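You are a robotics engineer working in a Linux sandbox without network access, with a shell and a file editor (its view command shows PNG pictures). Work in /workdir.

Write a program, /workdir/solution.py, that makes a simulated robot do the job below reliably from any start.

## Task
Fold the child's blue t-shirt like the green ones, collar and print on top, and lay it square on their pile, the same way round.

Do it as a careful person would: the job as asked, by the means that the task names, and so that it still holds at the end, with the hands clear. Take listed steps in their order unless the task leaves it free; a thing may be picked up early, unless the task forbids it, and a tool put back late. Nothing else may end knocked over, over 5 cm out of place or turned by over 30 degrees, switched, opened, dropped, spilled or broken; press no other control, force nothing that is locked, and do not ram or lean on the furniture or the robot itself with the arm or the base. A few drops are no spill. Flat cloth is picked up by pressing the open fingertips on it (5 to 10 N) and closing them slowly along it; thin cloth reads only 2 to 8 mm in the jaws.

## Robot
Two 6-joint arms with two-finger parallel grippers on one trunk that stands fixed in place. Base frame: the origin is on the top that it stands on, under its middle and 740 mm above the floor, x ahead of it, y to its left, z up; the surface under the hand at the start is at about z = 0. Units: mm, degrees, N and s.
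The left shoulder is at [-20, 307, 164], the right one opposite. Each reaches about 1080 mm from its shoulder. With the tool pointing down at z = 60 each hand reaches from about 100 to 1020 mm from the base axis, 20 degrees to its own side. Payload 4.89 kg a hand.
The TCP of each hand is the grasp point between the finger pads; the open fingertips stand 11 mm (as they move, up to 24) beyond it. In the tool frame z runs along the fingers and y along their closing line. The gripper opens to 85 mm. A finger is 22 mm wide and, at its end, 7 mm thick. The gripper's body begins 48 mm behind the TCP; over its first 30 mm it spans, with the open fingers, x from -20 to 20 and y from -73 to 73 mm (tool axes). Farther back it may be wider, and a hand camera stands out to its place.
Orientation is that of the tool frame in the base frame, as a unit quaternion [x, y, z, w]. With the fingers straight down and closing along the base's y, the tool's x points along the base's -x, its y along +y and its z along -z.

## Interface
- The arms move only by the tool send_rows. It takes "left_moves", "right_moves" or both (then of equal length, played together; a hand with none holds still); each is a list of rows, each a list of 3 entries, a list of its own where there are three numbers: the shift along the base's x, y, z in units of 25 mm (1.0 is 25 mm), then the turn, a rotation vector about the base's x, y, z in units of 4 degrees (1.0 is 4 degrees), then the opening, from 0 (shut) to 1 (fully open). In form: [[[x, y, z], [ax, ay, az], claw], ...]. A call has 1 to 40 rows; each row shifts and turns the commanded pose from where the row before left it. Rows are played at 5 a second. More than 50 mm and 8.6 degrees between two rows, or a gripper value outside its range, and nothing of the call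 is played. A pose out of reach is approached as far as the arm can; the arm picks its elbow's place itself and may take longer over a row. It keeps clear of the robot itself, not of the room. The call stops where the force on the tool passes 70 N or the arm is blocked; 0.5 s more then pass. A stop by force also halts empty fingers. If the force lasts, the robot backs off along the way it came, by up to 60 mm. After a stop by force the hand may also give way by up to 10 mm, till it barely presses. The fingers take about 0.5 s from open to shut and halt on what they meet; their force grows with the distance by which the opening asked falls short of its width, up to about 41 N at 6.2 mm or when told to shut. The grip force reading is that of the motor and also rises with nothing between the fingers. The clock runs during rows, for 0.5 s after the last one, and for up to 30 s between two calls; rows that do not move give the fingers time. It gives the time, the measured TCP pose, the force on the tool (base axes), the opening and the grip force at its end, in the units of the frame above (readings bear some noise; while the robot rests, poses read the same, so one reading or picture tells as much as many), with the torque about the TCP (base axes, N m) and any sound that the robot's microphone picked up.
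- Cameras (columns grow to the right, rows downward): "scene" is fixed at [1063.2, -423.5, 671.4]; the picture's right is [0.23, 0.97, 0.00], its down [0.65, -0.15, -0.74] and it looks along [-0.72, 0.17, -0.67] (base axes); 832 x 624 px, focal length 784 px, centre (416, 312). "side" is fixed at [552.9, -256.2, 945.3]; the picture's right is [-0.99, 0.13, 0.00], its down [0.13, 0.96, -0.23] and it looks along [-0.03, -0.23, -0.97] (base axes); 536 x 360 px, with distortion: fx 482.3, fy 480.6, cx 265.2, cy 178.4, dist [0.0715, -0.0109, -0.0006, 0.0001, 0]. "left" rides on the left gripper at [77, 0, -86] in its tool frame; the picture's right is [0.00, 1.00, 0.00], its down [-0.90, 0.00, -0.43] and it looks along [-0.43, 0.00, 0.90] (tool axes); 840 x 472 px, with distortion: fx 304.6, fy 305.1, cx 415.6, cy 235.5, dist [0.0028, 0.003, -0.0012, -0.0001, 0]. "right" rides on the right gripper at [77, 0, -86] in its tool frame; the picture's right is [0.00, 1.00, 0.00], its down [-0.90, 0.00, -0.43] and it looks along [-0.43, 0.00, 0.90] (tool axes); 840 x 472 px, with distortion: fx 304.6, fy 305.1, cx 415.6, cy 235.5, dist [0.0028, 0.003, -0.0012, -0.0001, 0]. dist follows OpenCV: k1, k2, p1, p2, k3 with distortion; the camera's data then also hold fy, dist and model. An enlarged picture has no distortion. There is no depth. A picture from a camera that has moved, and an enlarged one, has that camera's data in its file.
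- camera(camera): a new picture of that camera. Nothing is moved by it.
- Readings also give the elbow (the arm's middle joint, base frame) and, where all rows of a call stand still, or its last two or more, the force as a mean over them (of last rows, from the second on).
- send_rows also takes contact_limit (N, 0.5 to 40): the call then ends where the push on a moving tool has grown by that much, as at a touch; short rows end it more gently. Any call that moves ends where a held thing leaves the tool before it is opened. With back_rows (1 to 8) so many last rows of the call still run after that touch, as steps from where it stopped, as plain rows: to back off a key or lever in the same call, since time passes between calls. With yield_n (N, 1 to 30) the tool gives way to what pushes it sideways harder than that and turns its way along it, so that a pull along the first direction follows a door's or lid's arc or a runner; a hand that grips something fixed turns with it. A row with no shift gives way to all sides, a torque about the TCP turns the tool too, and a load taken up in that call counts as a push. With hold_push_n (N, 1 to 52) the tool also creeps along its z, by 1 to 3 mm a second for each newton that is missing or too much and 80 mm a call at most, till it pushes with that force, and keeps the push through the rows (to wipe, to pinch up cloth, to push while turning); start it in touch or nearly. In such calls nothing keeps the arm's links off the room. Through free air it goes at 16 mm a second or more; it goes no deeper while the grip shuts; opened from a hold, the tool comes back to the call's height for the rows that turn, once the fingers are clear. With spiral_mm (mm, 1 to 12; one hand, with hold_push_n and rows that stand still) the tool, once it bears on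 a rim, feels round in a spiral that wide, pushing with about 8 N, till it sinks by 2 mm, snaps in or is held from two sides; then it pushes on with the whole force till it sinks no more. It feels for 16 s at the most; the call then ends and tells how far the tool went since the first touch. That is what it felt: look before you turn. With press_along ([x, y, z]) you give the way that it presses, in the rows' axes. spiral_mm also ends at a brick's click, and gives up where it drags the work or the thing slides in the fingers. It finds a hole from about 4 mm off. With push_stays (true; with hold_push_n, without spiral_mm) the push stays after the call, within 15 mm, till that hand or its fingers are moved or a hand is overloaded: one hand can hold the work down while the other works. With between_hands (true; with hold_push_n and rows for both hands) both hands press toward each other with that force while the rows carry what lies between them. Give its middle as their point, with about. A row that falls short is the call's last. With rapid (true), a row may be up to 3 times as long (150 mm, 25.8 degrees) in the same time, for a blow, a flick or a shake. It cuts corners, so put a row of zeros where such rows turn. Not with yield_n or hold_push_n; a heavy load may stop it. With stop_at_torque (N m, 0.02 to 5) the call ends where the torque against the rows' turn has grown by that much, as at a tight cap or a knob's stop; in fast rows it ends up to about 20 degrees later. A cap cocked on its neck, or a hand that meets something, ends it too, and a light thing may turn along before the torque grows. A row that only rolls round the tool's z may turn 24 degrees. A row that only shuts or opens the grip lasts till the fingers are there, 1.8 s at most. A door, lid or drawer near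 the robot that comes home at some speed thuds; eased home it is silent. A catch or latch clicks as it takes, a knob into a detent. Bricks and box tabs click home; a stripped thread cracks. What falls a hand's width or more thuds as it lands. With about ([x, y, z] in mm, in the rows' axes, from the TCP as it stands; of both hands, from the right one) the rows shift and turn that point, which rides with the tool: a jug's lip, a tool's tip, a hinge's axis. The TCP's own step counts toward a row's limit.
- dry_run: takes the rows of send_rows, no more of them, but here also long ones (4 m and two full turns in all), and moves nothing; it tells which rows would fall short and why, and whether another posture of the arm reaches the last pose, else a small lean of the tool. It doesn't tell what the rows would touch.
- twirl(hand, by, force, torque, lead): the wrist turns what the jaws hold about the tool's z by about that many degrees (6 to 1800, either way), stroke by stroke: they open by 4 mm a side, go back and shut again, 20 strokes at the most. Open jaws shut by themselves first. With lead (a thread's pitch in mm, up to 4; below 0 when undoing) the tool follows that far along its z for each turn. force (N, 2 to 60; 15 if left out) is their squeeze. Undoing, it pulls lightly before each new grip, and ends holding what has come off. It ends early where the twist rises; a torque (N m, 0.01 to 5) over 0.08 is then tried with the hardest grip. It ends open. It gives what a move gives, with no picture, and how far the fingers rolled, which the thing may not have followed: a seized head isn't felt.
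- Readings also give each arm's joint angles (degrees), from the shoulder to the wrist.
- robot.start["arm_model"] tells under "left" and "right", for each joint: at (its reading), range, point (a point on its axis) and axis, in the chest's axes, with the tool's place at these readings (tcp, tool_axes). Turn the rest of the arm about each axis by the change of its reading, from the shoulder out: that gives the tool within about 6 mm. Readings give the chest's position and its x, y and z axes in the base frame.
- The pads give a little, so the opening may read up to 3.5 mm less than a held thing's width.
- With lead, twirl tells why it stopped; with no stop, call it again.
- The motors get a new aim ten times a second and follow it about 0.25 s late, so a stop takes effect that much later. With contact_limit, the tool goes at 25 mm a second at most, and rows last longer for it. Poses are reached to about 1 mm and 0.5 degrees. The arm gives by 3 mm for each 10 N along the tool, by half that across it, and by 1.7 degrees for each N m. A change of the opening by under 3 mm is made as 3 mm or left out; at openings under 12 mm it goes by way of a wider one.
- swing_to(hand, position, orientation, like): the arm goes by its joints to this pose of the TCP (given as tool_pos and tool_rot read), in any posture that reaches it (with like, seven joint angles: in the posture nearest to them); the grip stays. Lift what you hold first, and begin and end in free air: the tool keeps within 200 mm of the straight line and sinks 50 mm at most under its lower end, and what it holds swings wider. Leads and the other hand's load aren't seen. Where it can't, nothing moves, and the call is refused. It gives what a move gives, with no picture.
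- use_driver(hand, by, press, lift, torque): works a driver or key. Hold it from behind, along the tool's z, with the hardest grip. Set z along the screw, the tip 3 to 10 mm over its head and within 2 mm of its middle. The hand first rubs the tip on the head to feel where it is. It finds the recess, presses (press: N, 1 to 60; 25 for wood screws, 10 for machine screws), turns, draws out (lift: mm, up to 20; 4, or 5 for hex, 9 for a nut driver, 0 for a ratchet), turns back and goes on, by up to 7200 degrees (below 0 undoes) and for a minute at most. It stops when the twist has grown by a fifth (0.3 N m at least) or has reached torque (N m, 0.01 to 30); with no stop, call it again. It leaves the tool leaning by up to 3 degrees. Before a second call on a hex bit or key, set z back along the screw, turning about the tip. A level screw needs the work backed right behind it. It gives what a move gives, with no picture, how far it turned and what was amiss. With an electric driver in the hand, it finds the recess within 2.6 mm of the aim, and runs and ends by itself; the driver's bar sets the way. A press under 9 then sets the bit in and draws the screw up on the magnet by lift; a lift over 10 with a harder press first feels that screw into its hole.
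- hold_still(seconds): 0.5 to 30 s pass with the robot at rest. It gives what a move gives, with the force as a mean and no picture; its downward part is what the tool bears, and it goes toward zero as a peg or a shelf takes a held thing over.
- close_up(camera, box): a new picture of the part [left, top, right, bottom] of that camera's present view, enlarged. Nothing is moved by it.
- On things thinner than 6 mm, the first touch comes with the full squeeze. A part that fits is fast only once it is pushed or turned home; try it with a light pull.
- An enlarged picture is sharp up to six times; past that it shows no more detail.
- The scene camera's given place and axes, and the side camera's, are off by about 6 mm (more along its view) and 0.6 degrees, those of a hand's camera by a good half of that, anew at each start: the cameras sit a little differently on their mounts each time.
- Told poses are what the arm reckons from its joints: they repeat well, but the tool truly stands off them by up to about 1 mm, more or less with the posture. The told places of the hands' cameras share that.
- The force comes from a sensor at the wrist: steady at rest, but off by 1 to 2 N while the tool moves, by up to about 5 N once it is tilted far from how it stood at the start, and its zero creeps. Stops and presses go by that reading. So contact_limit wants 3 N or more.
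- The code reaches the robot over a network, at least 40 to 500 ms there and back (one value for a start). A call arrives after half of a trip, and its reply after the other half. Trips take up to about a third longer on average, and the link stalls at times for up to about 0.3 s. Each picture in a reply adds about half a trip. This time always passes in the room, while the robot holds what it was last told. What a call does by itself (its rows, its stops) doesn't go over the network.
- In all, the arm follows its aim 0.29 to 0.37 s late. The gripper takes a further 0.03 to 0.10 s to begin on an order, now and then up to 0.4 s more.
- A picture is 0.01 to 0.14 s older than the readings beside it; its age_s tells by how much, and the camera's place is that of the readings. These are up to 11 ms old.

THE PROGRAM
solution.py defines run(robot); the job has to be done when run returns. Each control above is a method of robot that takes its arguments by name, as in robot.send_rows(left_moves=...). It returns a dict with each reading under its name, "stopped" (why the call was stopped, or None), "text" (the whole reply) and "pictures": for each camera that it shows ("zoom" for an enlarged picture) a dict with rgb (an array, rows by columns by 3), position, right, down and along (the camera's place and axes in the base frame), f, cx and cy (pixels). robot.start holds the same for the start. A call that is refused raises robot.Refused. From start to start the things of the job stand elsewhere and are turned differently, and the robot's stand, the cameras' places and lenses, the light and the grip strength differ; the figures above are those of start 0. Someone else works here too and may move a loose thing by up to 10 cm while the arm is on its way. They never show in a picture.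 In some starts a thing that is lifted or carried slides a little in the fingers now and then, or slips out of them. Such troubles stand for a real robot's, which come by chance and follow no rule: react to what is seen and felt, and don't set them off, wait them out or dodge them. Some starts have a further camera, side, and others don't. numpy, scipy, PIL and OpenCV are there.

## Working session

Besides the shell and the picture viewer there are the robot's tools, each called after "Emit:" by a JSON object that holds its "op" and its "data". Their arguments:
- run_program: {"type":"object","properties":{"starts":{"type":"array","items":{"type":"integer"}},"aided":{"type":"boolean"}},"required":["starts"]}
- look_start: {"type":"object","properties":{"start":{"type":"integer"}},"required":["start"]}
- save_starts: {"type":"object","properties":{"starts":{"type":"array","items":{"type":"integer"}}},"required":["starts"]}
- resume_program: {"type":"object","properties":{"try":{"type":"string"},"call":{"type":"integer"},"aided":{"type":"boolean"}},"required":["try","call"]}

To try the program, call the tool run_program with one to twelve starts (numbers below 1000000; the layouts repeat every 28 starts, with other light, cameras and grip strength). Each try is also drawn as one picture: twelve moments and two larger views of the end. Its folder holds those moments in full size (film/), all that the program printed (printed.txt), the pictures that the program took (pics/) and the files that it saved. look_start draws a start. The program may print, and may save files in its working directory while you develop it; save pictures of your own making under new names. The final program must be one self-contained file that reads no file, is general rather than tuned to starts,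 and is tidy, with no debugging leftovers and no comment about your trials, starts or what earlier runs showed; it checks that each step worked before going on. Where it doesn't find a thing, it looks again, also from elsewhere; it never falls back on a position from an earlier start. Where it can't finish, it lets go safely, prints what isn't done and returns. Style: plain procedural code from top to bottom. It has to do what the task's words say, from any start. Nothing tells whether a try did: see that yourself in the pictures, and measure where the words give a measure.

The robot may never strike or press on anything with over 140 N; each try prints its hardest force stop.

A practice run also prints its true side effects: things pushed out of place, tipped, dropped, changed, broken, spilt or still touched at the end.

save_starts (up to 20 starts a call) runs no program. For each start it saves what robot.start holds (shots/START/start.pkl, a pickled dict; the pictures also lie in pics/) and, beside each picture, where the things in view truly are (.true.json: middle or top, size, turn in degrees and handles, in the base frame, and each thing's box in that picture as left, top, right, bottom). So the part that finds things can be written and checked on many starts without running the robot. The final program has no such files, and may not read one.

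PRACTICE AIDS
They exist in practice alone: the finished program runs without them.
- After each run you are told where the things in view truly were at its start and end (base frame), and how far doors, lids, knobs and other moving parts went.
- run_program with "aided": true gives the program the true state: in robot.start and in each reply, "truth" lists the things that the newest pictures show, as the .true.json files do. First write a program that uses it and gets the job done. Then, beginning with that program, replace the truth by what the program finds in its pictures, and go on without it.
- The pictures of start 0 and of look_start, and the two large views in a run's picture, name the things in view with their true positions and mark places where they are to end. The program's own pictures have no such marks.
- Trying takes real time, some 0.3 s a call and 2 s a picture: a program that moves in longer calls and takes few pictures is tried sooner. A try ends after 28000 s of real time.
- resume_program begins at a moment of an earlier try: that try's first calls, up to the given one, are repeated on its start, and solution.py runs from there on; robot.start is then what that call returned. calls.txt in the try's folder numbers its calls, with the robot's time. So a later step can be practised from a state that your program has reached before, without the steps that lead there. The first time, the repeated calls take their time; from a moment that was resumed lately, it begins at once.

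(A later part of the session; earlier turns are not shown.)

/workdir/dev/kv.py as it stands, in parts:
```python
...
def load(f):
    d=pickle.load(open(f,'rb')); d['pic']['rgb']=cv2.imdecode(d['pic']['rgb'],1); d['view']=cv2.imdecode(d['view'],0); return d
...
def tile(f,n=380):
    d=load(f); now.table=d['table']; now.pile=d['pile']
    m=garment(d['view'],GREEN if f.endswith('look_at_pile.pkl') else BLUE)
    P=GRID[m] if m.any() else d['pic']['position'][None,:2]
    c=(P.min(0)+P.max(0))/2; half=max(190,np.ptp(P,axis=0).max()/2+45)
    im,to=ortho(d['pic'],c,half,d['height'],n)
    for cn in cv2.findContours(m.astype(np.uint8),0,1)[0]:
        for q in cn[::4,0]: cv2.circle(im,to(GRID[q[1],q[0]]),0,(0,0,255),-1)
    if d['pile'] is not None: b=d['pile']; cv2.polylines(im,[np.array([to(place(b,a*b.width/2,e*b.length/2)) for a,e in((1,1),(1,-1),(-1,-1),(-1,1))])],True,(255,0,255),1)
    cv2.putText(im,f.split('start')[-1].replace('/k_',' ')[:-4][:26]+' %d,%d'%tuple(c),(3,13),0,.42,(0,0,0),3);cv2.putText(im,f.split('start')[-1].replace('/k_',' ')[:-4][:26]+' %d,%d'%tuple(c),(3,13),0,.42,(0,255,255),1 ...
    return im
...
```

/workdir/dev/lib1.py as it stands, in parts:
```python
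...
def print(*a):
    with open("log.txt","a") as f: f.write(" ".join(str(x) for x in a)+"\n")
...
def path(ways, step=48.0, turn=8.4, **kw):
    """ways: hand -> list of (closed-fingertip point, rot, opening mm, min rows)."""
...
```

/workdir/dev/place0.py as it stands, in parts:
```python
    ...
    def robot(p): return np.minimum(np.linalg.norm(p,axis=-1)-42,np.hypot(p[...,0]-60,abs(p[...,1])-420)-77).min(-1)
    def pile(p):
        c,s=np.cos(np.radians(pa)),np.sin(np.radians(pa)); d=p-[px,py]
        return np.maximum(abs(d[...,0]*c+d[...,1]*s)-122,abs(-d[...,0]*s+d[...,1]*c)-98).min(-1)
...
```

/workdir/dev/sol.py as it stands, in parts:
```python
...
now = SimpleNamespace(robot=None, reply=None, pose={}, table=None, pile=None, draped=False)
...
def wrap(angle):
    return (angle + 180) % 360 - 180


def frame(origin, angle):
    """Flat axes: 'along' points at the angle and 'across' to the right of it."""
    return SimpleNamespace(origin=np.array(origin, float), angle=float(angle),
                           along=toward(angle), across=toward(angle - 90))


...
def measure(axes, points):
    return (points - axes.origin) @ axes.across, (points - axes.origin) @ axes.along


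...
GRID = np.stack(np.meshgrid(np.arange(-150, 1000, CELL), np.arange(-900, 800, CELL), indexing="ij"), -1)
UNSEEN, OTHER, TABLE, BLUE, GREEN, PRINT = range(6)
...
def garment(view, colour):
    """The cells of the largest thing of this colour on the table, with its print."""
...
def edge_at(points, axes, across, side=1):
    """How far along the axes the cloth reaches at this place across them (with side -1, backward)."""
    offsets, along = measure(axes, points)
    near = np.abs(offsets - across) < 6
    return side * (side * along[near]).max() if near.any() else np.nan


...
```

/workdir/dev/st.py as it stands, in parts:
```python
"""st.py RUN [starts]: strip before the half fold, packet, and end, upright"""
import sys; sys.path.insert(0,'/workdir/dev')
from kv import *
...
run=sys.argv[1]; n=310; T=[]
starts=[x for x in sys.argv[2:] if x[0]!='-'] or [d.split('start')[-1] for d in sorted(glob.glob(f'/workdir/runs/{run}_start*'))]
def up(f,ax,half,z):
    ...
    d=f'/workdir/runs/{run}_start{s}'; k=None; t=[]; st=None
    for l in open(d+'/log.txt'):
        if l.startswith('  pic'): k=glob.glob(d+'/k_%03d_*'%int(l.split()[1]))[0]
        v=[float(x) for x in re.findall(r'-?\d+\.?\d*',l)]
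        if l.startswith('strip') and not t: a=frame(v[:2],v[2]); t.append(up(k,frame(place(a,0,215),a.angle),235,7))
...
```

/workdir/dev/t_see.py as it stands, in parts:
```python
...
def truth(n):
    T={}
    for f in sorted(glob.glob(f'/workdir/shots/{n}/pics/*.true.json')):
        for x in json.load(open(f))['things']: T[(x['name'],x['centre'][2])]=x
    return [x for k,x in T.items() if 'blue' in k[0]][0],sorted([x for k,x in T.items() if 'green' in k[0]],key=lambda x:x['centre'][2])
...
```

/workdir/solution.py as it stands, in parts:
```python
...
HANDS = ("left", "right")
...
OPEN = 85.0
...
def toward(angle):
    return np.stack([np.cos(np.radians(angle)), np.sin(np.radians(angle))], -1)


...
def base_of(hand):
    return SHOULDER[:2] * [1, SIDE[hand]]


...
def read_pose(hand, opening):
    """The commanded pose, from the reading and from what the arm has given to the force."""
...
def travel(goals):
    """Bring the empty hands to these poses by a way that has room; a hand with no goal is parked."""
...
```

View /workdir/tmp/m.jpg

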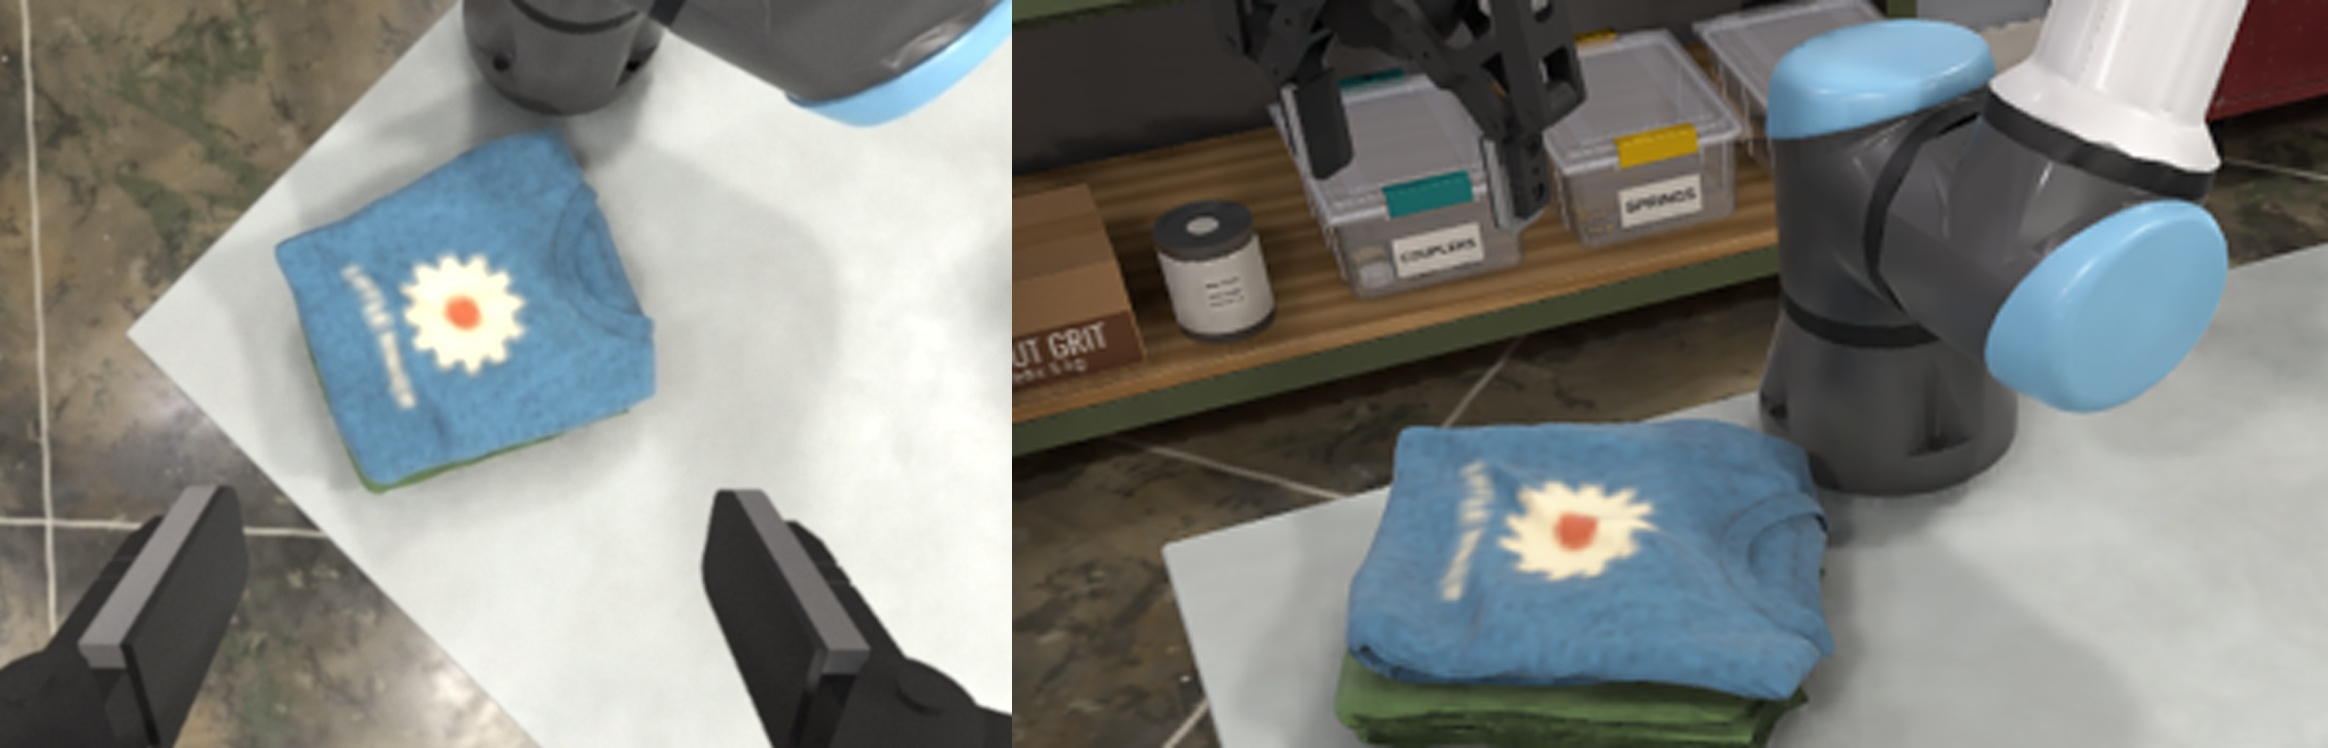

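```bash
cd /workdir; cat > dev/sk.py <<'E'
"""sk.py RUNs: skew of the packet against where it came to lie"""
import sys; sys.path.insert(0,'/workdir/dev')
from kv import *
import re
num=lambda l:[float(x) for x in re.findall(r'-?\d+\.?\d*',l)]
def mids(P,ax,levels):
    a,b=measure(ax,P); r=[]
    for lv in levels:
        m=np.abs(b-lv)<10
        r.append((a[m].min(),a[m].max()) if m.any() else (np.nan,np.nan))
    return np.array(r)
for run in sys.argv[1:]:
  for d in sorted(glob.glob(f'/workdir/runs/{run}_start*')):
    s=int(d.split('start')[-1]); L=open(d+'/log.txt').read().split('\n'); k=None; pk=None; end=None; rest=''
    for l in L:
        if l.startswith('  pic'):
            f=glob.glob(d+'/k_%03d_*'%int(l.split()[1]))[0]
            if 'look_at_pile' not in f: k=f
        if l.startswith('packet'): pk=(k,num(l)); plan=None
        if l.startswith('plan') and pk and not end: plan=num(l)
        if l.startswith('rest'): rest=l[5:]
        if l.startswith('pulls') and not end: end=k
    if not(pk and end): continue
    K=load(pk[0]); now.table=K['table']; now.pile=K['pile']; P=GRID[garment(K['view'],BLUE)]
    ax=frame(pk[1][:2],pk[1][2]); m=mids(P,ax,[30,100,pk[1][4]-55])
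    K=load(end); now.pile=pile=K['pile']; Q=GRID[garment(K['view'],BLUE)]
    e=mids(Q,pile,[-80,-10,60]); a,b=measure(pile,Q)
    fold=[edge_at(Q,pile,u,-1) for u in(-60,60)]
    g=truth(s%28)[1]; tr=''
    if g:
        c=np.mean([x['centre'][:2] for x in g],0); tr='pileerr %4.0f %4.0f %4.1f'%(*measure(frame(c,g[-1]['yaw']+90),pile.origin),wrap(pile.angle-g[-1]['yaw']-90))
    print(run,s,'L%-2d'%(s%28),'turn %4.0f'%wrap(pile.angle+180-ax.angle),'pk mid',(m.mean(1)).round().astype(int),'w',np.ptp(m,axis=1).round().astype(int),'| end mid',e.mean(1).round().astype(int),'w',np.ptp(e,axis=1).round().astype(int),'fold %.0f rot %4.1f top %.0f'%(np.mean(fold)+114,np.degrees((fold[1]-fold[0])/120),b.max()-114),tr,rest)
E
export OMP_NUM_THREADS=1 OPENBLAS_NUM_THREADS=1; python dev/sk.py 033 034 035; python dev/st.py 035
```

```text
033 1148 L0  turn   48 pk mid [-1  1 -1] w [183 185 186] | end mid [ -4 -11 -16] w [173 185 189] fold 15 rot  8.6 top 8 pileerr   -3   -7  0.4 2
033 1150 L2  turn   22 pk mid [-1  1 -2] w [177 183 177] | end mid [-8 -4 14] w [181 179 177] fold 30 rot -2.7 top 30  4
033 1154 L6  turn   36 pk mid [-1  4  5] w [188 192 192] | end mid [2 2 0] w [187 196 208] fold 13 rot -2.7 top 9 pileerr   -2   -3 -0.1 0
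033 1155 L7  turn   52 pk mid [ 0 -1 -2] w [184 184 185] | end mid [ -1 -14 -15] w [177 174 185] fold 5 rot  3.1 top -11 pileerr   -2   -8 -0.2 0
033 1160 L12 turn   34 pk mid [ -5 -12  -9] w [162 186 179] | end mid [-13   2   6] w [137 185 209] fold 22 rot  9.1 top 11 pileerr    2   -9 -0.3 0
033 1162 L14 turn   31 pk mid [ 0 -2 -4] w [177 179 183] | end mid [ -2  -4 -10] w [171 178 176] fold 23 rot  7.7 top 16 pileerr    4   -7  0.3 5
033 1169 L21 turn   45 pk mid [ -7 -13 -10] w [138 176 182] | end mid [ 5 -1 -3] w [133 155 182] fold 27 rot -1.2 top 3 pileerr   -6   -3  0.6 0
033 1176 L0  turn   49 pk mid [ 0 -2  1] w [183 185 183] | end mid [ -2  -9 -14] w [175 182 191] fold 13 rot  6.2 top 4 pileerr    4   -7 -0.2 2
033 1178 L2  turn   25 pk mid [1 0 2] w [187 189 193] | end mid [-2 -3 13] w [184 190 159] fold 16 rot -1.6 top 15  2
033 1183 L7  turn   55 pk mid [0 0 0] w [178 181 182] | end mid [ 1 -5 -2] w [172 178 188] fold 6 rot  3.0 top -1 pileerr    4   -7  0.9 0
033 1190 L14 turn   32 pk mid [1 2 2] w [195 190 181] | end mid [ -2 -10 -17] w [189 189 184] fold 8 rot  5.5 top 2 pileerr   -1  -11  0.5 5
033 1218 L14 turn   32 pk mid [ 0 -1 -2] w [182 182 181] | end mid [  0  -7 -10] w [178 188 186] fold 13 rot  2.5 top 7 pileerr   -1   -6 -1.3 5
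034 1163 L15 turn   67 pk mid [ 1  3 11] w [189 178 180] | end mid [ 7  2 -1] w [185 187 195] fold 16 rot -1.5 top 8 pileerr    4   -2 -0.4 ()
034 1170 L22 turn   46 pk mid [ 1  0 -3] w [160 180 184] | end mid [-1 -2  4] w [160 171 180] fold 11 rot -2.0 top 10 pileerr   -0   -3  0.0 ()
034 1174 L26 turn  -40 pk mid [2 5 9] w [184 186 182] | end mid [-4 -8 -8] w [184 188 189] fold -5 rot -1.0 top -2 pileerr    3   -8 -0.4 ()
034 1175 L27 turn   27 pk mid [-1  7  5] w [169 164 178] | end mid [ 0 -1 -3] w [169 177 184] fold 8 rot  0.6 top 7 pileerr   -5   -8 -1.3 ()
034 1182 L6  turn   33 pk mid [-1  6 -1] w [186 166 178] | end mid [5 4 8] w [185 186 188] fold 13 rot -1.1 top 6 pileerr   -2   -5 -0.4 ()
034 1188 L12 turn   29 pk mid [ 0 -5 -1] w [176 180 184] | end mid [ 1 -3 -8] w [177 186 186] fold 7 rot  2.2 top 8 pileerr   -2   -6 -0.9 ()
034 1197 L21 turn   40 pk mid [-1  5 12] w [188 172 164] | end mid [-1 -2 -5] w [184 184 189] fold 6 rot -3.3 top 10 pileerr   -2   -6  0.3 ()
034 1204 L0  turn   56 pk mid [ 0 -3 -7] w [180 184 188] | end mid [ -4 -10  -8] w [183 187 196] fold -5 rot  7.0 top -1 pileerr   12   -1  0.8 ((right 2))
034 1206 L2  turn   19 pk mid [ 0 -1 -4] w [176 173 170] | end mid [ -3  -7 -10] w [174 181 185] fold -5 rot  1.5 top -11  ((left 4))
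034 1225 L21 turn   44 pk mid [ 3  9 15] w [186 188 177] | end mid [ 3 10 11] w [202 211 213] fold -14 rot -5.9 top 14 pileerr    2  -25  1.9 ()
034 1234 L2  turn   22 pk mid [-2 -1 -5] w [181 182 178] | end mid [  0 -12   6] w [182 206 183] fold 3 rot -2.9 top 7  ((left 4))
034 1246 L14 turn   34 pk mid [ 0 -1 -1] w [176 173 171] | end mid [  2  -3 -13] w [174 182 185] fold 11 rot  4.7 top 10 pileerr    4   -8  1.4 ((right 5))
035 1261 L1  turn  -74 pk mid [ 0 -2 -2] w [178 178 178] | end mid [ -8 -10 -14] w [177 188 201] fold 14 rot  1.5 top 5 pileerr   -1   -1 -1.6 ()
035 1264 L4  turn  -59 pk mid [0 5 4] w [179 181 180] | end mid [ -4  -8 -11] w [179 194 199] fold 10 rot  1.3 top 6 pileerr   -1   -5  0.7 ()
035 1265 L5  turn   43 pk mid [1 1 6] w [174 185 193] | end mid [-6 -7 -6] w [176 191 197] fold -11 rot  0.3 top -28 pileerr    0  -10 -0.5 ()
035 1268 L8  turn  -47 pk mid [1 3 2] w [174 174 174] | end mid [-2 -8 -9] w [171 180 190] fold 9 rot  2.5 top 4 pileerr   -3   -5  0.8 ()
035 1269 L9  turn   22 pk mid [ 0  5 10] w [176 176 182] | end mid [-1 -3 -4] w [172 180 187] fold -2 rot -0.4 top -10 pileerr    1   -5 -0.1 ()
035 1270 L10 turn  -45 pk mid [1 4 5] w [181 179 175] | end mid [ -5 -13 -10] w [181 181 195] fold 12 rot  3.1 top 3 pileerr    1   -5  0.5 ()
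035 1273 L13 turn  -48 pk mid [1 6 5] w [168 173 176] | end mid [ -2  -9 -11] w [167 180 193] fold 8 rot  4.4 top -0 pileerr    3   -8 -0.3 ()
035 1274 L14 turn   28 pk mid [ 0  0 -1] w [190 187 188] | end mid [10 10 13] w [185 188 198] fold 5 rot  0.2 top 0 pileerr    1   -5 -0.5 ((right 5))
035 1276 L16 turn   87 pk mid [ 3 12 15] w [178 185 184] | end mid [ -1 -11 -14] w [179 174 172] fold 5 rot -6.9 top 2 pileerr   -0   -2  0.4 ()
035 1277 L17 turn   40 pk mid [ 0 -1 -3] w [176 177 179] | end mid [ 1 -5 -1] w [166 168 175] fold 10 rot  4.7 top 1 pileerr   -3   -9  0.0 ()
035 1278 L18 turn   51 pk mid [0 0 1] w [167 179 189] | end mid [3 2 0] w [165 179 194] fold 9 rot -0.8 top -0 pileerr    5   -8 -0.7 ()
035 1280 L20 turn   41 pk mid [3 6 7] w [166 179 184] | end mid [ 1 -3 -3] w [172 183 193] fold 0 rot -0.3 top 4 pileerr   -1   -8 -0.6 ()
```

View /workdir/tmp/m.jpg

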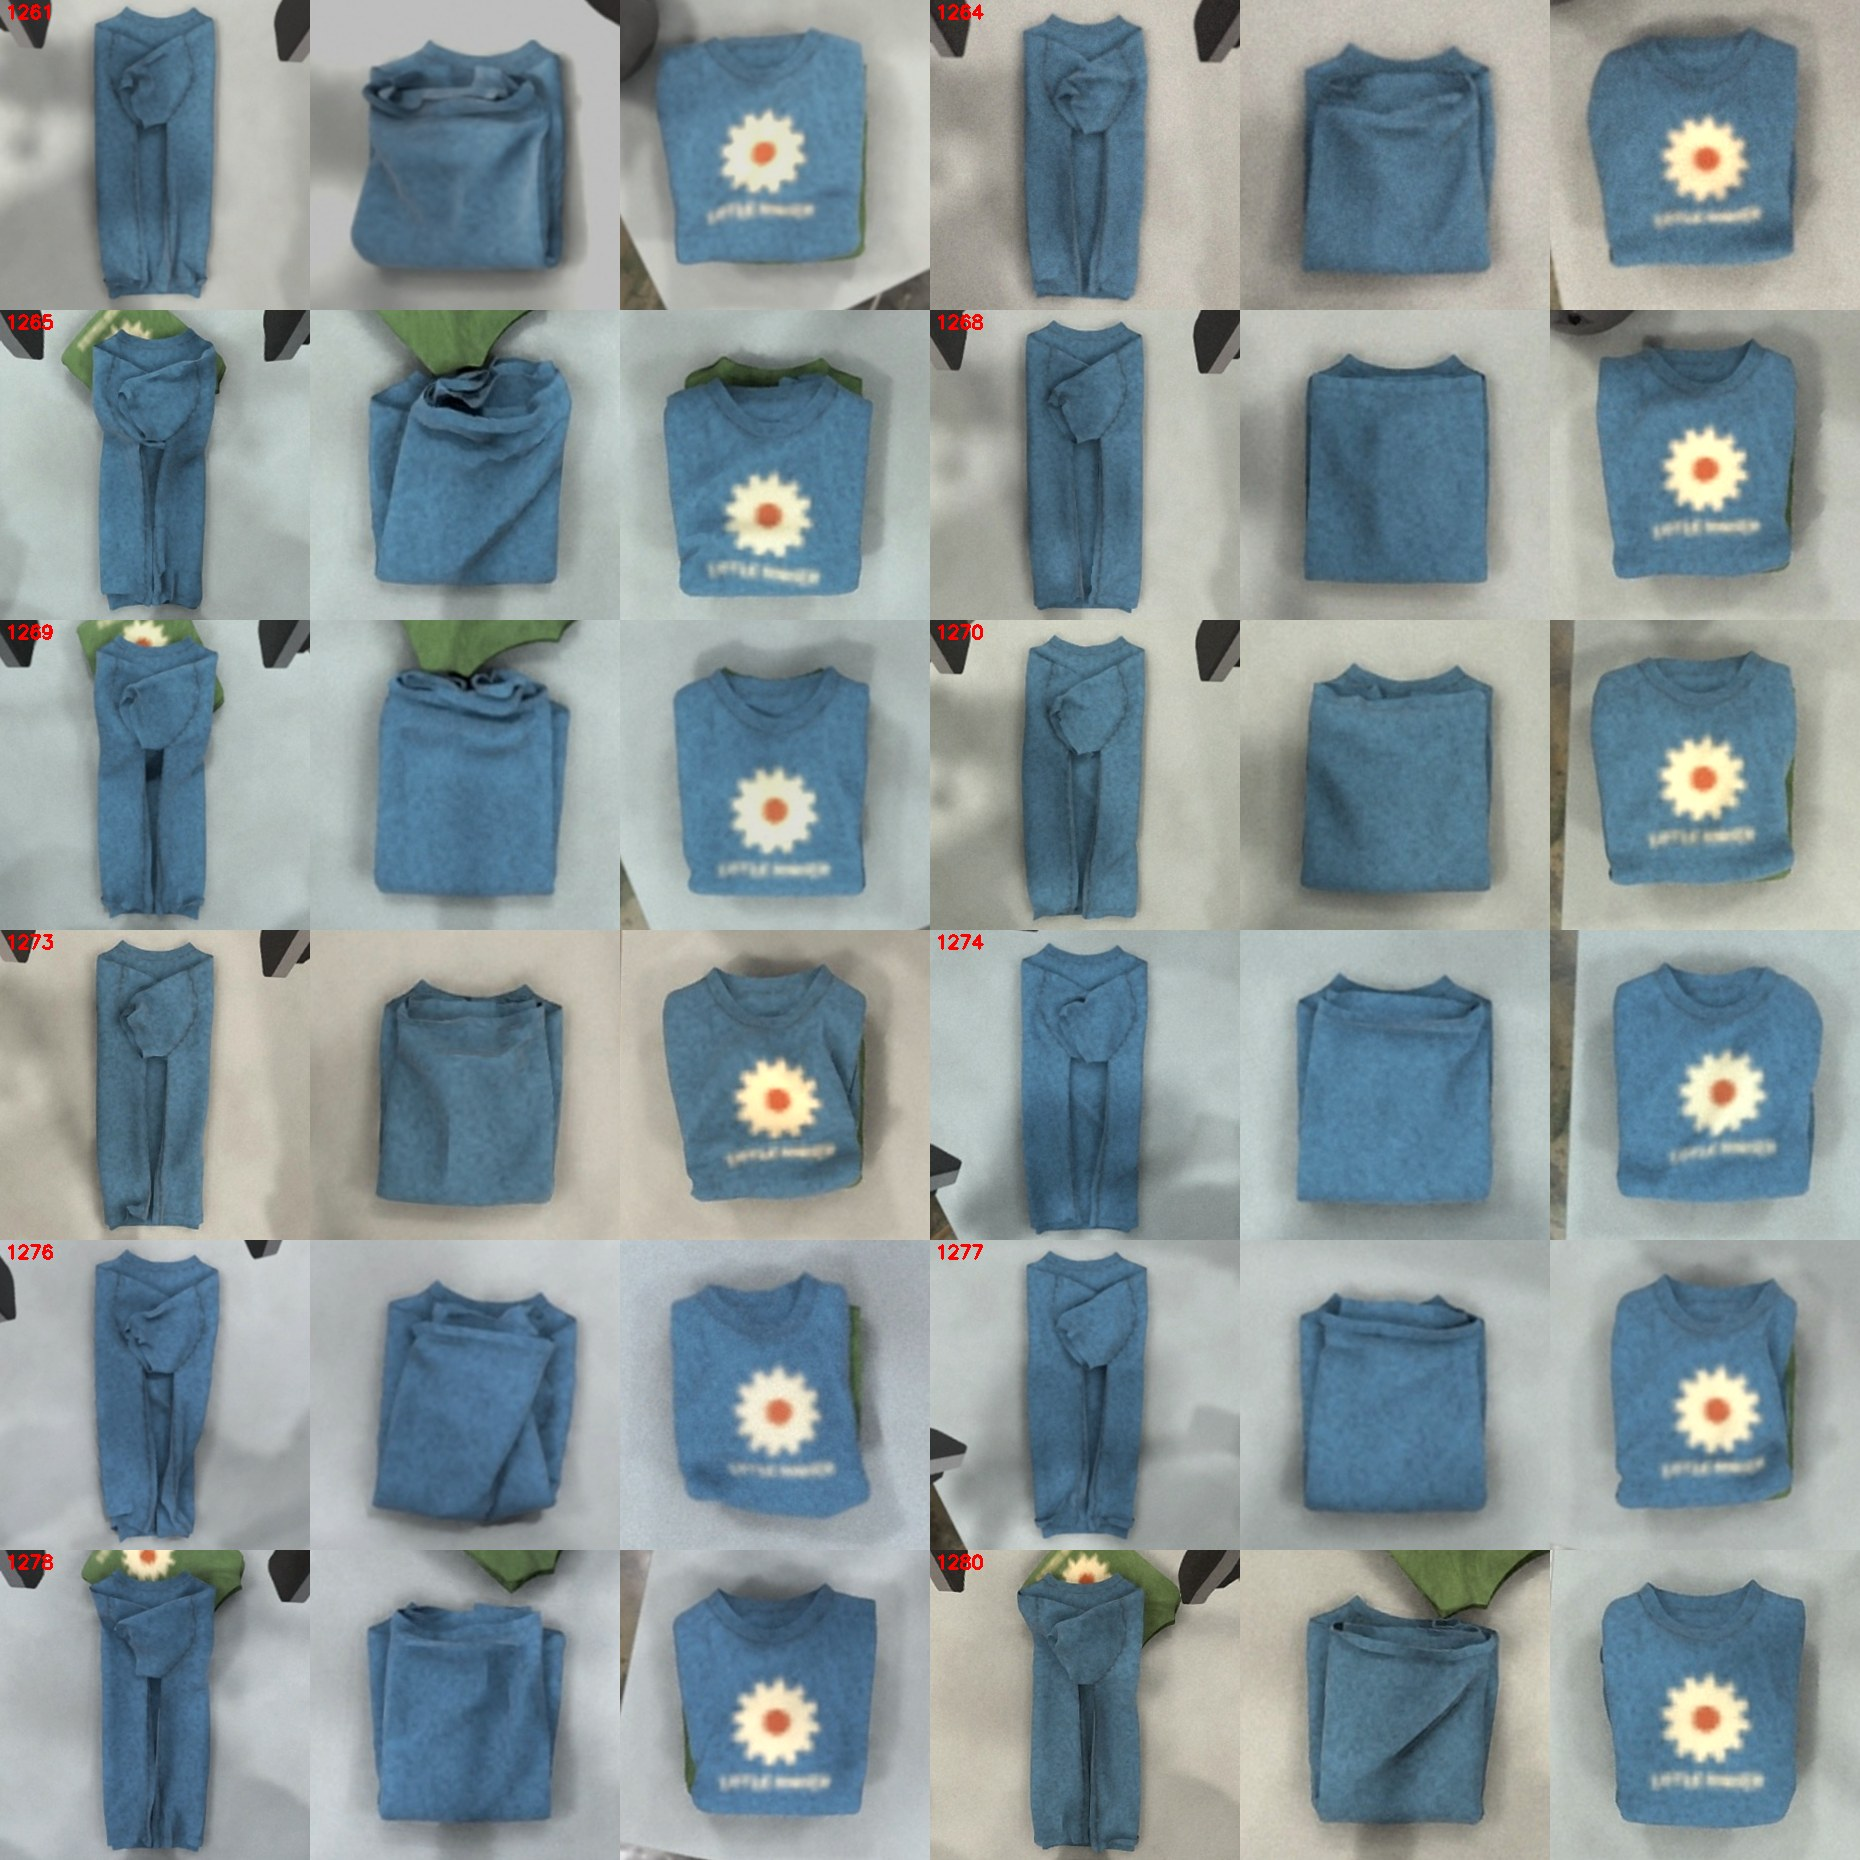

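```bash
cd /workdir; cp solution.py tmp/solution_035.py; cp -r src src_035; python - <<'E'
s=open('/workdir/solution.py').read()
s+='''

def run(robot):
    now.robot, now.reply, now.pile, now.draped = robot, robot.start, None, False
    now.pose = {hand: read_pose(hand, OPEN) for hand in HANDS}
    print(travel({"right": np.r_[base_of("right") + 470 * toward(-100), 420, -100, 0, 0, OPEN]}))
    print(now.reply["text"])
'''
open('/workdir/solution.py','w').write(s)
E
```

```text
(no output)
```

Emit:
{"op": "resume_program", "data": {"try": "035_start1261", "call": 117}}

```text
start 1261: the program ran to its end; ended at 303 s after 1 calls; force stops 0; side effects: child tee is still touched; picture: runs/036_start1261/film.png
truly, at the start (base frame, mm): blue t-shirt middle [541.0, -264.0, 21.0], its own corners (two of the hem, then the upper outer ends) [[501.0, -276.0, 3.0], [501.0, -301.0, 2.0], [597.0, -342.0, 1.0], [406.0, -237.0, 2.0]], the middle of its top edge [517.0, -220.0, 1.0], 29% lying open; folded green t-shirt middle [302.0, -490.0, 31.0], turned 20.0 degrees; folded green t-shirt middle [293.0, -487.0, 10.0], turned 17.0 degrees
truly, at the end (base frame, mm): blue t-shirt middle [288.0, -497.0, 55.0], its own corners (two of the hem, then the upper outer ends) [[189.0, -455.0, 44.0], [316.0, -428.0, 52.0], [239.0, -465.0, 66.0], [299.0, -452.0, 60.0]], the middle of its top edge [248.0, -385.0, 38.0], 29% lying open
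True
time: 302.8
left_tool_pos: [400.9, 467.9, 324.6]
left_tool_rot: [-0.071, 0.997, 0.003, 0.0]
left_ft_force: [0.3, 0.0, -0.1]
left_ft_torque: [0.01, 0.03, 0.01]
left_width: 85.3
left_gripper_force: 0.1
left_joint angles: [-30.7, -24.3, 0.0, 112.1, 88.0, 90.4, -22.6]
left_elbow: [-87.0, 325.0, 550.9]
right_tool_pos: [-22.7, -881.9, 442.8]
right_tool_rot: [0.766, 0.643, -0.001, 0.001]
right_ft_force: [-0.6, 0.0, -0.6]
right_ft_torque: [0.03, -0.09, -0.01]
right_width: 83.2
right_gripper_force: 0.1
right_joint angles: [-116.7, -4.2, 0.0, 79.9, 75.9, 90.0, -16.7]
right_elbow: [80.0, -395.0, 588.0]
left joints allow a turn about the tool's z of: [150.0, -190.0]
right joints allow a turn about the tool's z of: [190.0, -150.0]
chest position: [-0.0, -0.0, 164.1]
chest axes: [[1.0, -0.0002, 0.0], [0.0002, 1.0, 0.0], [0.0, 0.0, 1.0]]
```

```bash
cd /workdir; cp tmp/solution_035.py solution.py; cat > dev/sk2.py <<'E'
"""sk2.py RUNs: leans of the hands against where the shirt came to lie"""
import sys; sys.path.insert(0,'/workdir/dev')
from kv import *
import re
num=lambda l:[float(x) for x in re.findall(r'-?\d+\.?\d*',l)]
def mids(P,ax,levels):
    a,b=measure(ax,P); r=[]
    for lv in levels:
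        m=np.abs(b-lv)<10
        r.append((a[m].min(),a[m].max()) if m.any() else (np.nan,np.nan))
    return np.array(r)
for run in sys.argv[1:]:
  for d in sorted(glob.glob(f'/workdir/runs/{run}_start*')):
    s=int(d.split('start')[-1]); L=open(d+'/log.txt').read().split('\n'); k=None; pk=None; end=None; rest=''; gl=None
    for l in L:
        if l.startswith('  pic'):
            f=glob.glob(d+'/k_%03d_*'%int(l.split()[1]))[0]
            if 'look_at_pile' not in f: k=f
            if 'glance' in f and not end: gl=f
        if l.startswith('packet'): pk=(k,num(l)); plan=None
        if l.startswith('plan') and pk and not end: plan=num(l)
        if l.startswith('rest'): rest=l[5:]
        if l.startswith('pulls') and not end: end=k
    if not(pk and end) or rest not in('0','()'): continue
    K=load(pk[0]); now.table=K['table']; now.pile=K['pile']; P=GRID[garment(K['view'],BLUE)]
    ax=frame(pk[1][:2],pk[1][2]); m=mids(P,ax,[30,100,pk[1][4]-55]).mean(1)
    K=load(end); now.pile=pile=K['pile']; Q=GRID[garment(K['view'],BLUE)]
    e=mids(Q,pile,[-80,-10,60]).mean(1); fold=[edge_at(Q,pile,u,-1) for u in(-60,60)]
    W=np.array(plan[1:]).reshape(2,2,7); G=load(gl)['pose']; o=''
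    goal=frame((0,0),pile.angle+180)
    for i,h in enumerate(HANDS):
        o+=' %s: side0 %3.0f hang(on %3.0f side %3.0f tw %3.0f) end(on %3.0f side %3.0f)'%(h[0],W[i,0,4:6]@ax.across,G[h][4:6]@goal.along,G[h][4:6]@goal.across,wrap(G[h][3]-W[i,0,3]-goal.angle+ax.angle),W[i,1,4:6]@goal.along,W[i,1,4:6]@goal.across)
    print(s,'L%-2d'%(s%28),'skew %3.0f'%(m[2]-m[0]),'end',e.round().astype(int),'rot %4.1f'%np.degrees((fold[1]-fold[0])/120),o)
E
export OMP_NUM_THREADS=1 OPENBLAS_NUM_THREADS=1; python dev/sk2.py 031 032 033 034 035 | sort -k2,2V
```

```text
1261 L1  skew  -2 end [ -8 -10 -14] rot  1.5  l: side0   4 hang(on   4 side   2 tw -19) end(on  36 side  13) r: side0 -22 hang(on -27 side   7 tw  -4) end(on -49 side -12)
1264 L4  skew   4 end [ -4  -8 -11] rot  1.3  l: side0   2 hang(on   8 side  11 tw  -0) end(on  42 side  16) r: side0 -23 hang(on -19 side  -5 tw  -4) end(on -41 side  -2)
1265 L5  skew   5 end [-6 -7 -6] rot  0.3  l: side0   0 hang(on -12 side  -0 tw   0) end(on -50 side  -0) r: side0   0 hang(on -12 side  -0 tw   0) end(on -31 side   5)
1154 L6  skew   6 end [2 2 0] rot -2.7  l: side0   4 hang(on -12 side  -0 tw  -0) end(on -50 side   0) r: side0   0 hang(on -12 side  -0 tw  -0) end(on -50 side   0)
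1182 L6  skew  -0 end [5 4 8] rot -1.1  l: side0   0 hang(on -12 side  -0 tw  -0) end(on -50 side   0) r: side0   0 hang(on -12 side  -0 tw  -0) end(on -50 side   0)
1155 L7  skew  -2 end [ -1 -14 -15] rot  3.1  l: side0   1 hang(on  13 side  24 tw   5) end(on  44 side  45) r: side0  -4 hang(on -12 side  -0 tw  -6) end(on -47 side   7)
1183 L7  skew  -1 end [ 1 -5 -2] rot  3.0  l: side0   4 hang(on  13 side  23 tw   6) end(on  42 side  46) r: side0  -3 hang(on -14 side  -1 tw  -8) end(on -47 side   5)
1268 L8  skew   0 end [-2 -8 -9] rot  2.5  l: side0   4 hang(on   4 side   9 tw  -7) end(on  17 side  25) r: side0 -23 hang(on -26 side  -3 tw  -4) end(on -39 side  -6)
1269 L9  skew   9 end [-1 -3 -4] rot -0.4  l: side0   0 hang(on -12 side  -0 tw  -0) end(on -50 side  -0) r: side0   0 hang(on -12 side  -0 tw  -0) end(on -50 side  -0)
1270 L10 skew   4 end [ -5 -13 -10] rot  3.1  l: side0   1 hang(on   9 side   9 tw  -4) end(on  33 side  30) r: side0 -23 hang(on -22 side  -2 tw  -3) end(on -44 side   2)
1160 L12 skew  -4 end [-13   2   6] rot  9.1  l: side0   3 hang(on -13 side   5 tw  -0) end(on -51 side   5) r: side0 -12 hang(on -12 side  -0 tw  -0) end(on -50 side  -1)
1188 L12 skew  -2 end [ 1 -3 -8] rot  2.2  l: side0   0 hang(on -12 side   0 tw   0) end(on -50 side   0) r: side0   0 hang(on -12 side   0 tw   0) end(on -50 side   0)
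1273 L13 skew   4 end [ -2  -9 -11] rot  4.4  l: side0   7 hang(on  11 side  15 tw  -1) end(on  46 side  25) r: side0 -22 hang(on -17 side  -5 tw  -6) end(on -47 side   4)
1163 L15 skew  11 end [ 7  2 -1] rot -1.5  l: side0   0 hang(on -12 side   1 tw   9) end(on -50 side  -0) r: side0   0 hang(on -11 side  -6 tw   2) end(on -50 side  -0)
1276 L16 skew  12 end [ -1 -11 -14] rot -6.9  l: side0   0 hang(on -15 side   3 tw   3) end(on -50 side  13) r: side0   0 hang(on -10 side   0 tw  -0) end(on   3 side  31)
1277 L17 skew  -3 end [ 1 -5 -1] rot  4.7  l: side0   1 hang(on   6 side  10 tw   1) end(on  24 side  29) r: side0  -4 hang(on -18 side  -7 tw  -3) end(on -45 side   3)
1278 L18 skew   1 end [3 2 0] rot -0.8  l: side0   2 hang(on -12 side   1 tw   9) end(on -48 side   6) r: side0  -0 hang(on -13 side  -6 tw   1) end(on -31 side -10)
1280 L20 skew   5 end [ 1 -3 -3] rot -0.3  l: side0   3 hang(on -13 side   2 tw   5) end(on -49 side   6) r: side0  -0 hang(on -13 side  -3 tw   0) end(on -41 side  -5)
1169 L21 skew  -4 end [ 5 -1 -3] rot -1.2  l: side0   9 hang(on  -3 side   7 tw   1) end(on -40 side   7) r: side0 -17 hang(on -18 side  -4 tw -14) end(on -54 side  -6)
1197 L21 skew  13 end [-1 -2 -5] rot -3.3  l: side0   0 hang(on -12 side  -0 tw   0) end(on -50 side  -0) r: side0   0 hang(on -12 side  -0 tw   0) end(on -50 side  -0)
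1225 L21 skew  12 end [ 3 10 11] rot -5.9  l: side0   0 hang(on -12 side  -0 tw  -2) end(on -50 side  -2) r: side0   0 hang(on -12 side  -0 tw  -2) end(on -50 side  -2)
1170 L22 skew  -4 end [-1 -2  4] rot -2.0  l: side0   4 hang(on -13 side   2 tw   5) end(on -45 side   4) r: side0   0 hang(on -13 side  -3 tw   0) end(on -36 side -11)
1174 L26 skew   7 end [-4 -8 -8] rot -1.0  l: side0   0 hang(on  -5 side   3 tw  -1) end(on   0 side  35) r: side0   0 hang(on -19 side  -3 tw  -0) end(on -37 side   1)
1175 L27 skew   5 end [ 0 -1 -3] rot  0.6  l: side0   0 hang(on -12 side  -0 tw  -0) end(on -50 side   0) r: side0   0 hang(on -12 side  -0 tw  -0) end(on -50 side   0)
```

```bash
cd /workdir; for r in 033_start1162 034_start1246 035_start1274; do grep -n "aside" runs/$r/solution.py | cut -c1-160; echo; done; sed -i 's/ or rest not in(.0.,.().): continue/: continue/' dev/sk2.py; export OMP_NUM_THREADS=1 OPENBLAS_NUM_THREADS=1; python dev/sk2.py 033 034 035 | sort -k2,2V | grep -E " L(0|2|14) "; grep -n "T (\|drawn\|strip\|packet" runs/035_start1265/log.txt runs/035_start1269/log.txt runs/035_start1278/log.txt runs/035_start1280/log.txt
```

```text
292:    """Where an idle hand waits: ahead of its base, or so far aside that its shoulder is clear of the pile."""

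302:    """Where an idle hand waits: ahead of its base, or so far aside that its shoulder is clear of the pile."""
1149:def turnover_plan(packet, offsets, tries, laying, aside=0.0):
1156:    goal = frame(place(now.pile, aside, packet.length / 2 + 5), now.pile.angle + 180)
1201:    Drawn by one corner, the shirt would turn; so it is begun a little aside and drawn on a slant.

302:    """Where an idle hand waits: ahead of its base, or so far aside that its shoulder is clear of the pile."""
1149:def turnover_plan(packet, offsets, tries, laying, aside=0.0):
1156:    goal = frame(place(now.pile, aside, packet.length / 2 + 5), now.pile.angle + 180)
1201:    Drawn by one corner, the shirt would turn; so it is begun a little aside and drawn on a slant.
1206:    for together, aside in ((12, 0), (10, 10), (8, 18), (7, 27)):
1207:        aside *= -SIDE[last] * np.sign(now.pile.across[1])
1208:        plan, merit = turnover_plan(packet, corners, tries, LAYING[:together], aside)
1211:            shifts = [np.r_[-0.7 * aside * along / rest[-1, 0] * now.pile.across - along * now.pile.along, z]

1148 L0  skew  -1 end [ -4 -11 -16] rot  8.6  l: side0   2 hang(on  12 side  27 tw  -4) end(on  38 side  45) r: side0  -3 hang(on -13 side  -0 tw  -6) end(on -47 side   5)
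1176 L0  skew   1 end [ -2  -9 -14] rot  6.2  l: side0   2 hang(on   9 side  28 tw  -3) end(on  34 side  45) r: side0  -3 hang(on -14 side  -3 tw  -5) end(on -42 side   8)
1204 L0  skew  -6 end [ -4 -10  -8] rot  7.0  l: side0   1 hang(on  11 side  27 tw  -4) end(on  38 side  45) r: side0  -8 hang(on -10 side  -3 tw  -2) end(on -45 side   4)
1150 L2  skew  -1 end [-8 -4 14] rot -2.7  l: side0   0 hang(on -12 side   0 tw   0) end(on -37 side   0) r: side0   0 hang(on -12 side   0 tw   0) end(on   4 side  17)
1178 L2  skew   1 end [-2 -3 13] rot -1.6  l: side0   1 hang(on -12 side   0 tw   0) end(on -49 side  20) r: side0  -1 hang(on -12 side  -0 tw   0) end(on -10 side  31)
1206 L2  skew  -3 end [ -3  -7 -10] rot  1.5  l: side0   0 hang(on -12 side  -0 tw   0) end(on -36 side   0) r: side0   0 hang(on -12 side  -0 tw   0) end(on  13 side  17)
1234 L2  skew  -3 end [  0 -12   6] rot -2.9  l: side0   0 hang(on -12 side  -0 tw   0) end(on -36 side   0) r: side0   0 hang(on -12 side  -0 tw   0) end(on  12 side  20)
1162 L14 skew  -4 end [ -2  -4 -10] rot  7.7  l: side0   2 hang(on  28 side  26 tw  11) end(on  58 side  33) r: side0  -4 hang(on   5 side  -1 tw -13) end(on -24 side  -1)
1190 L14 skew   1 end [ -2 -10 -17] rot  5.5  l: side0   1 hang(on  30 side  23 tw  11) end(on  58 side  33) r: side0  -2 hang(on   2 side   1 tw  -8) end(on -25 side  -1)
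1218 L14 skew  -2 end [  0  -7 -10] rot  2.5  l: side0   2 hang(on  31 side  22 tw  10) end(on  60 side  32) r: side0  -4 hang(on   3 side  -0 tw -11) end(on -23 side   1)
1246 L14 skew  -1 end [  2  -3 -13] rot  4.7  l: side0   4 hang(on  28 side  22 tw  12) end(on  53 side  33) r: side0  -6 hang(on   4 side  -2 tw -13) end(on -22 side  -3)
1274 L14 skew  -0 end [10 10 13] rot  0.2  l: side0   0 hang(on  28 side  19 tw  12) end(on  52 side  28) r: side0  -3 hang(on   4 side  -1 tw -13) end(on -21 side   3)
runs/035_start1265/log.txt:100:strip (88 39) 0.5 435
runs/035_start1265/log.txt:114:drawn (30 -8.1)
runs/035_start1265/log.txt:121:strip (148 7.9) -0.1 212
runs/035_start1265/log.txt:122:packet (143 11) 4.5 176 235 1.4 195 36460
runs/035_start1269/log.txt:99:strip (84 -11) 0.3 442
runs/035_start1269/log.txt:114:drawn (-10 -11)
runs/035_start1269/log.txt:121:strip (146 -4.8) -0.6 215
runs/035_start1269/log.txt:122:packet (143 -2.1) 0.9 174 224 -1.3 182 35320
runs/035_start1278/log.txt:101:strip (85 -6.8) 3.1 434
runs/035_start1278/log.txt:115:drawn (-12 22)
runs/035_start1278/log.txt:120:strip (156 -0.2) 4.6 208
runs/035_start1278/log.txt:121:packet (151 -0.5) 5.2 166 216 5.4 190 36084
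runs/035_start1280/log.txt:100:strip (88 -3.7) 1.8 427
runs/035_start1280/log.txt:114:drawn (0.3 6.1)
runs/035_start1280/log.txt:119:strip (141 -13) 7.2 212
runs/035_start1280/log.txt:120:packet (138 -8.4) 8.0 164 225 5.2 186 34996
```

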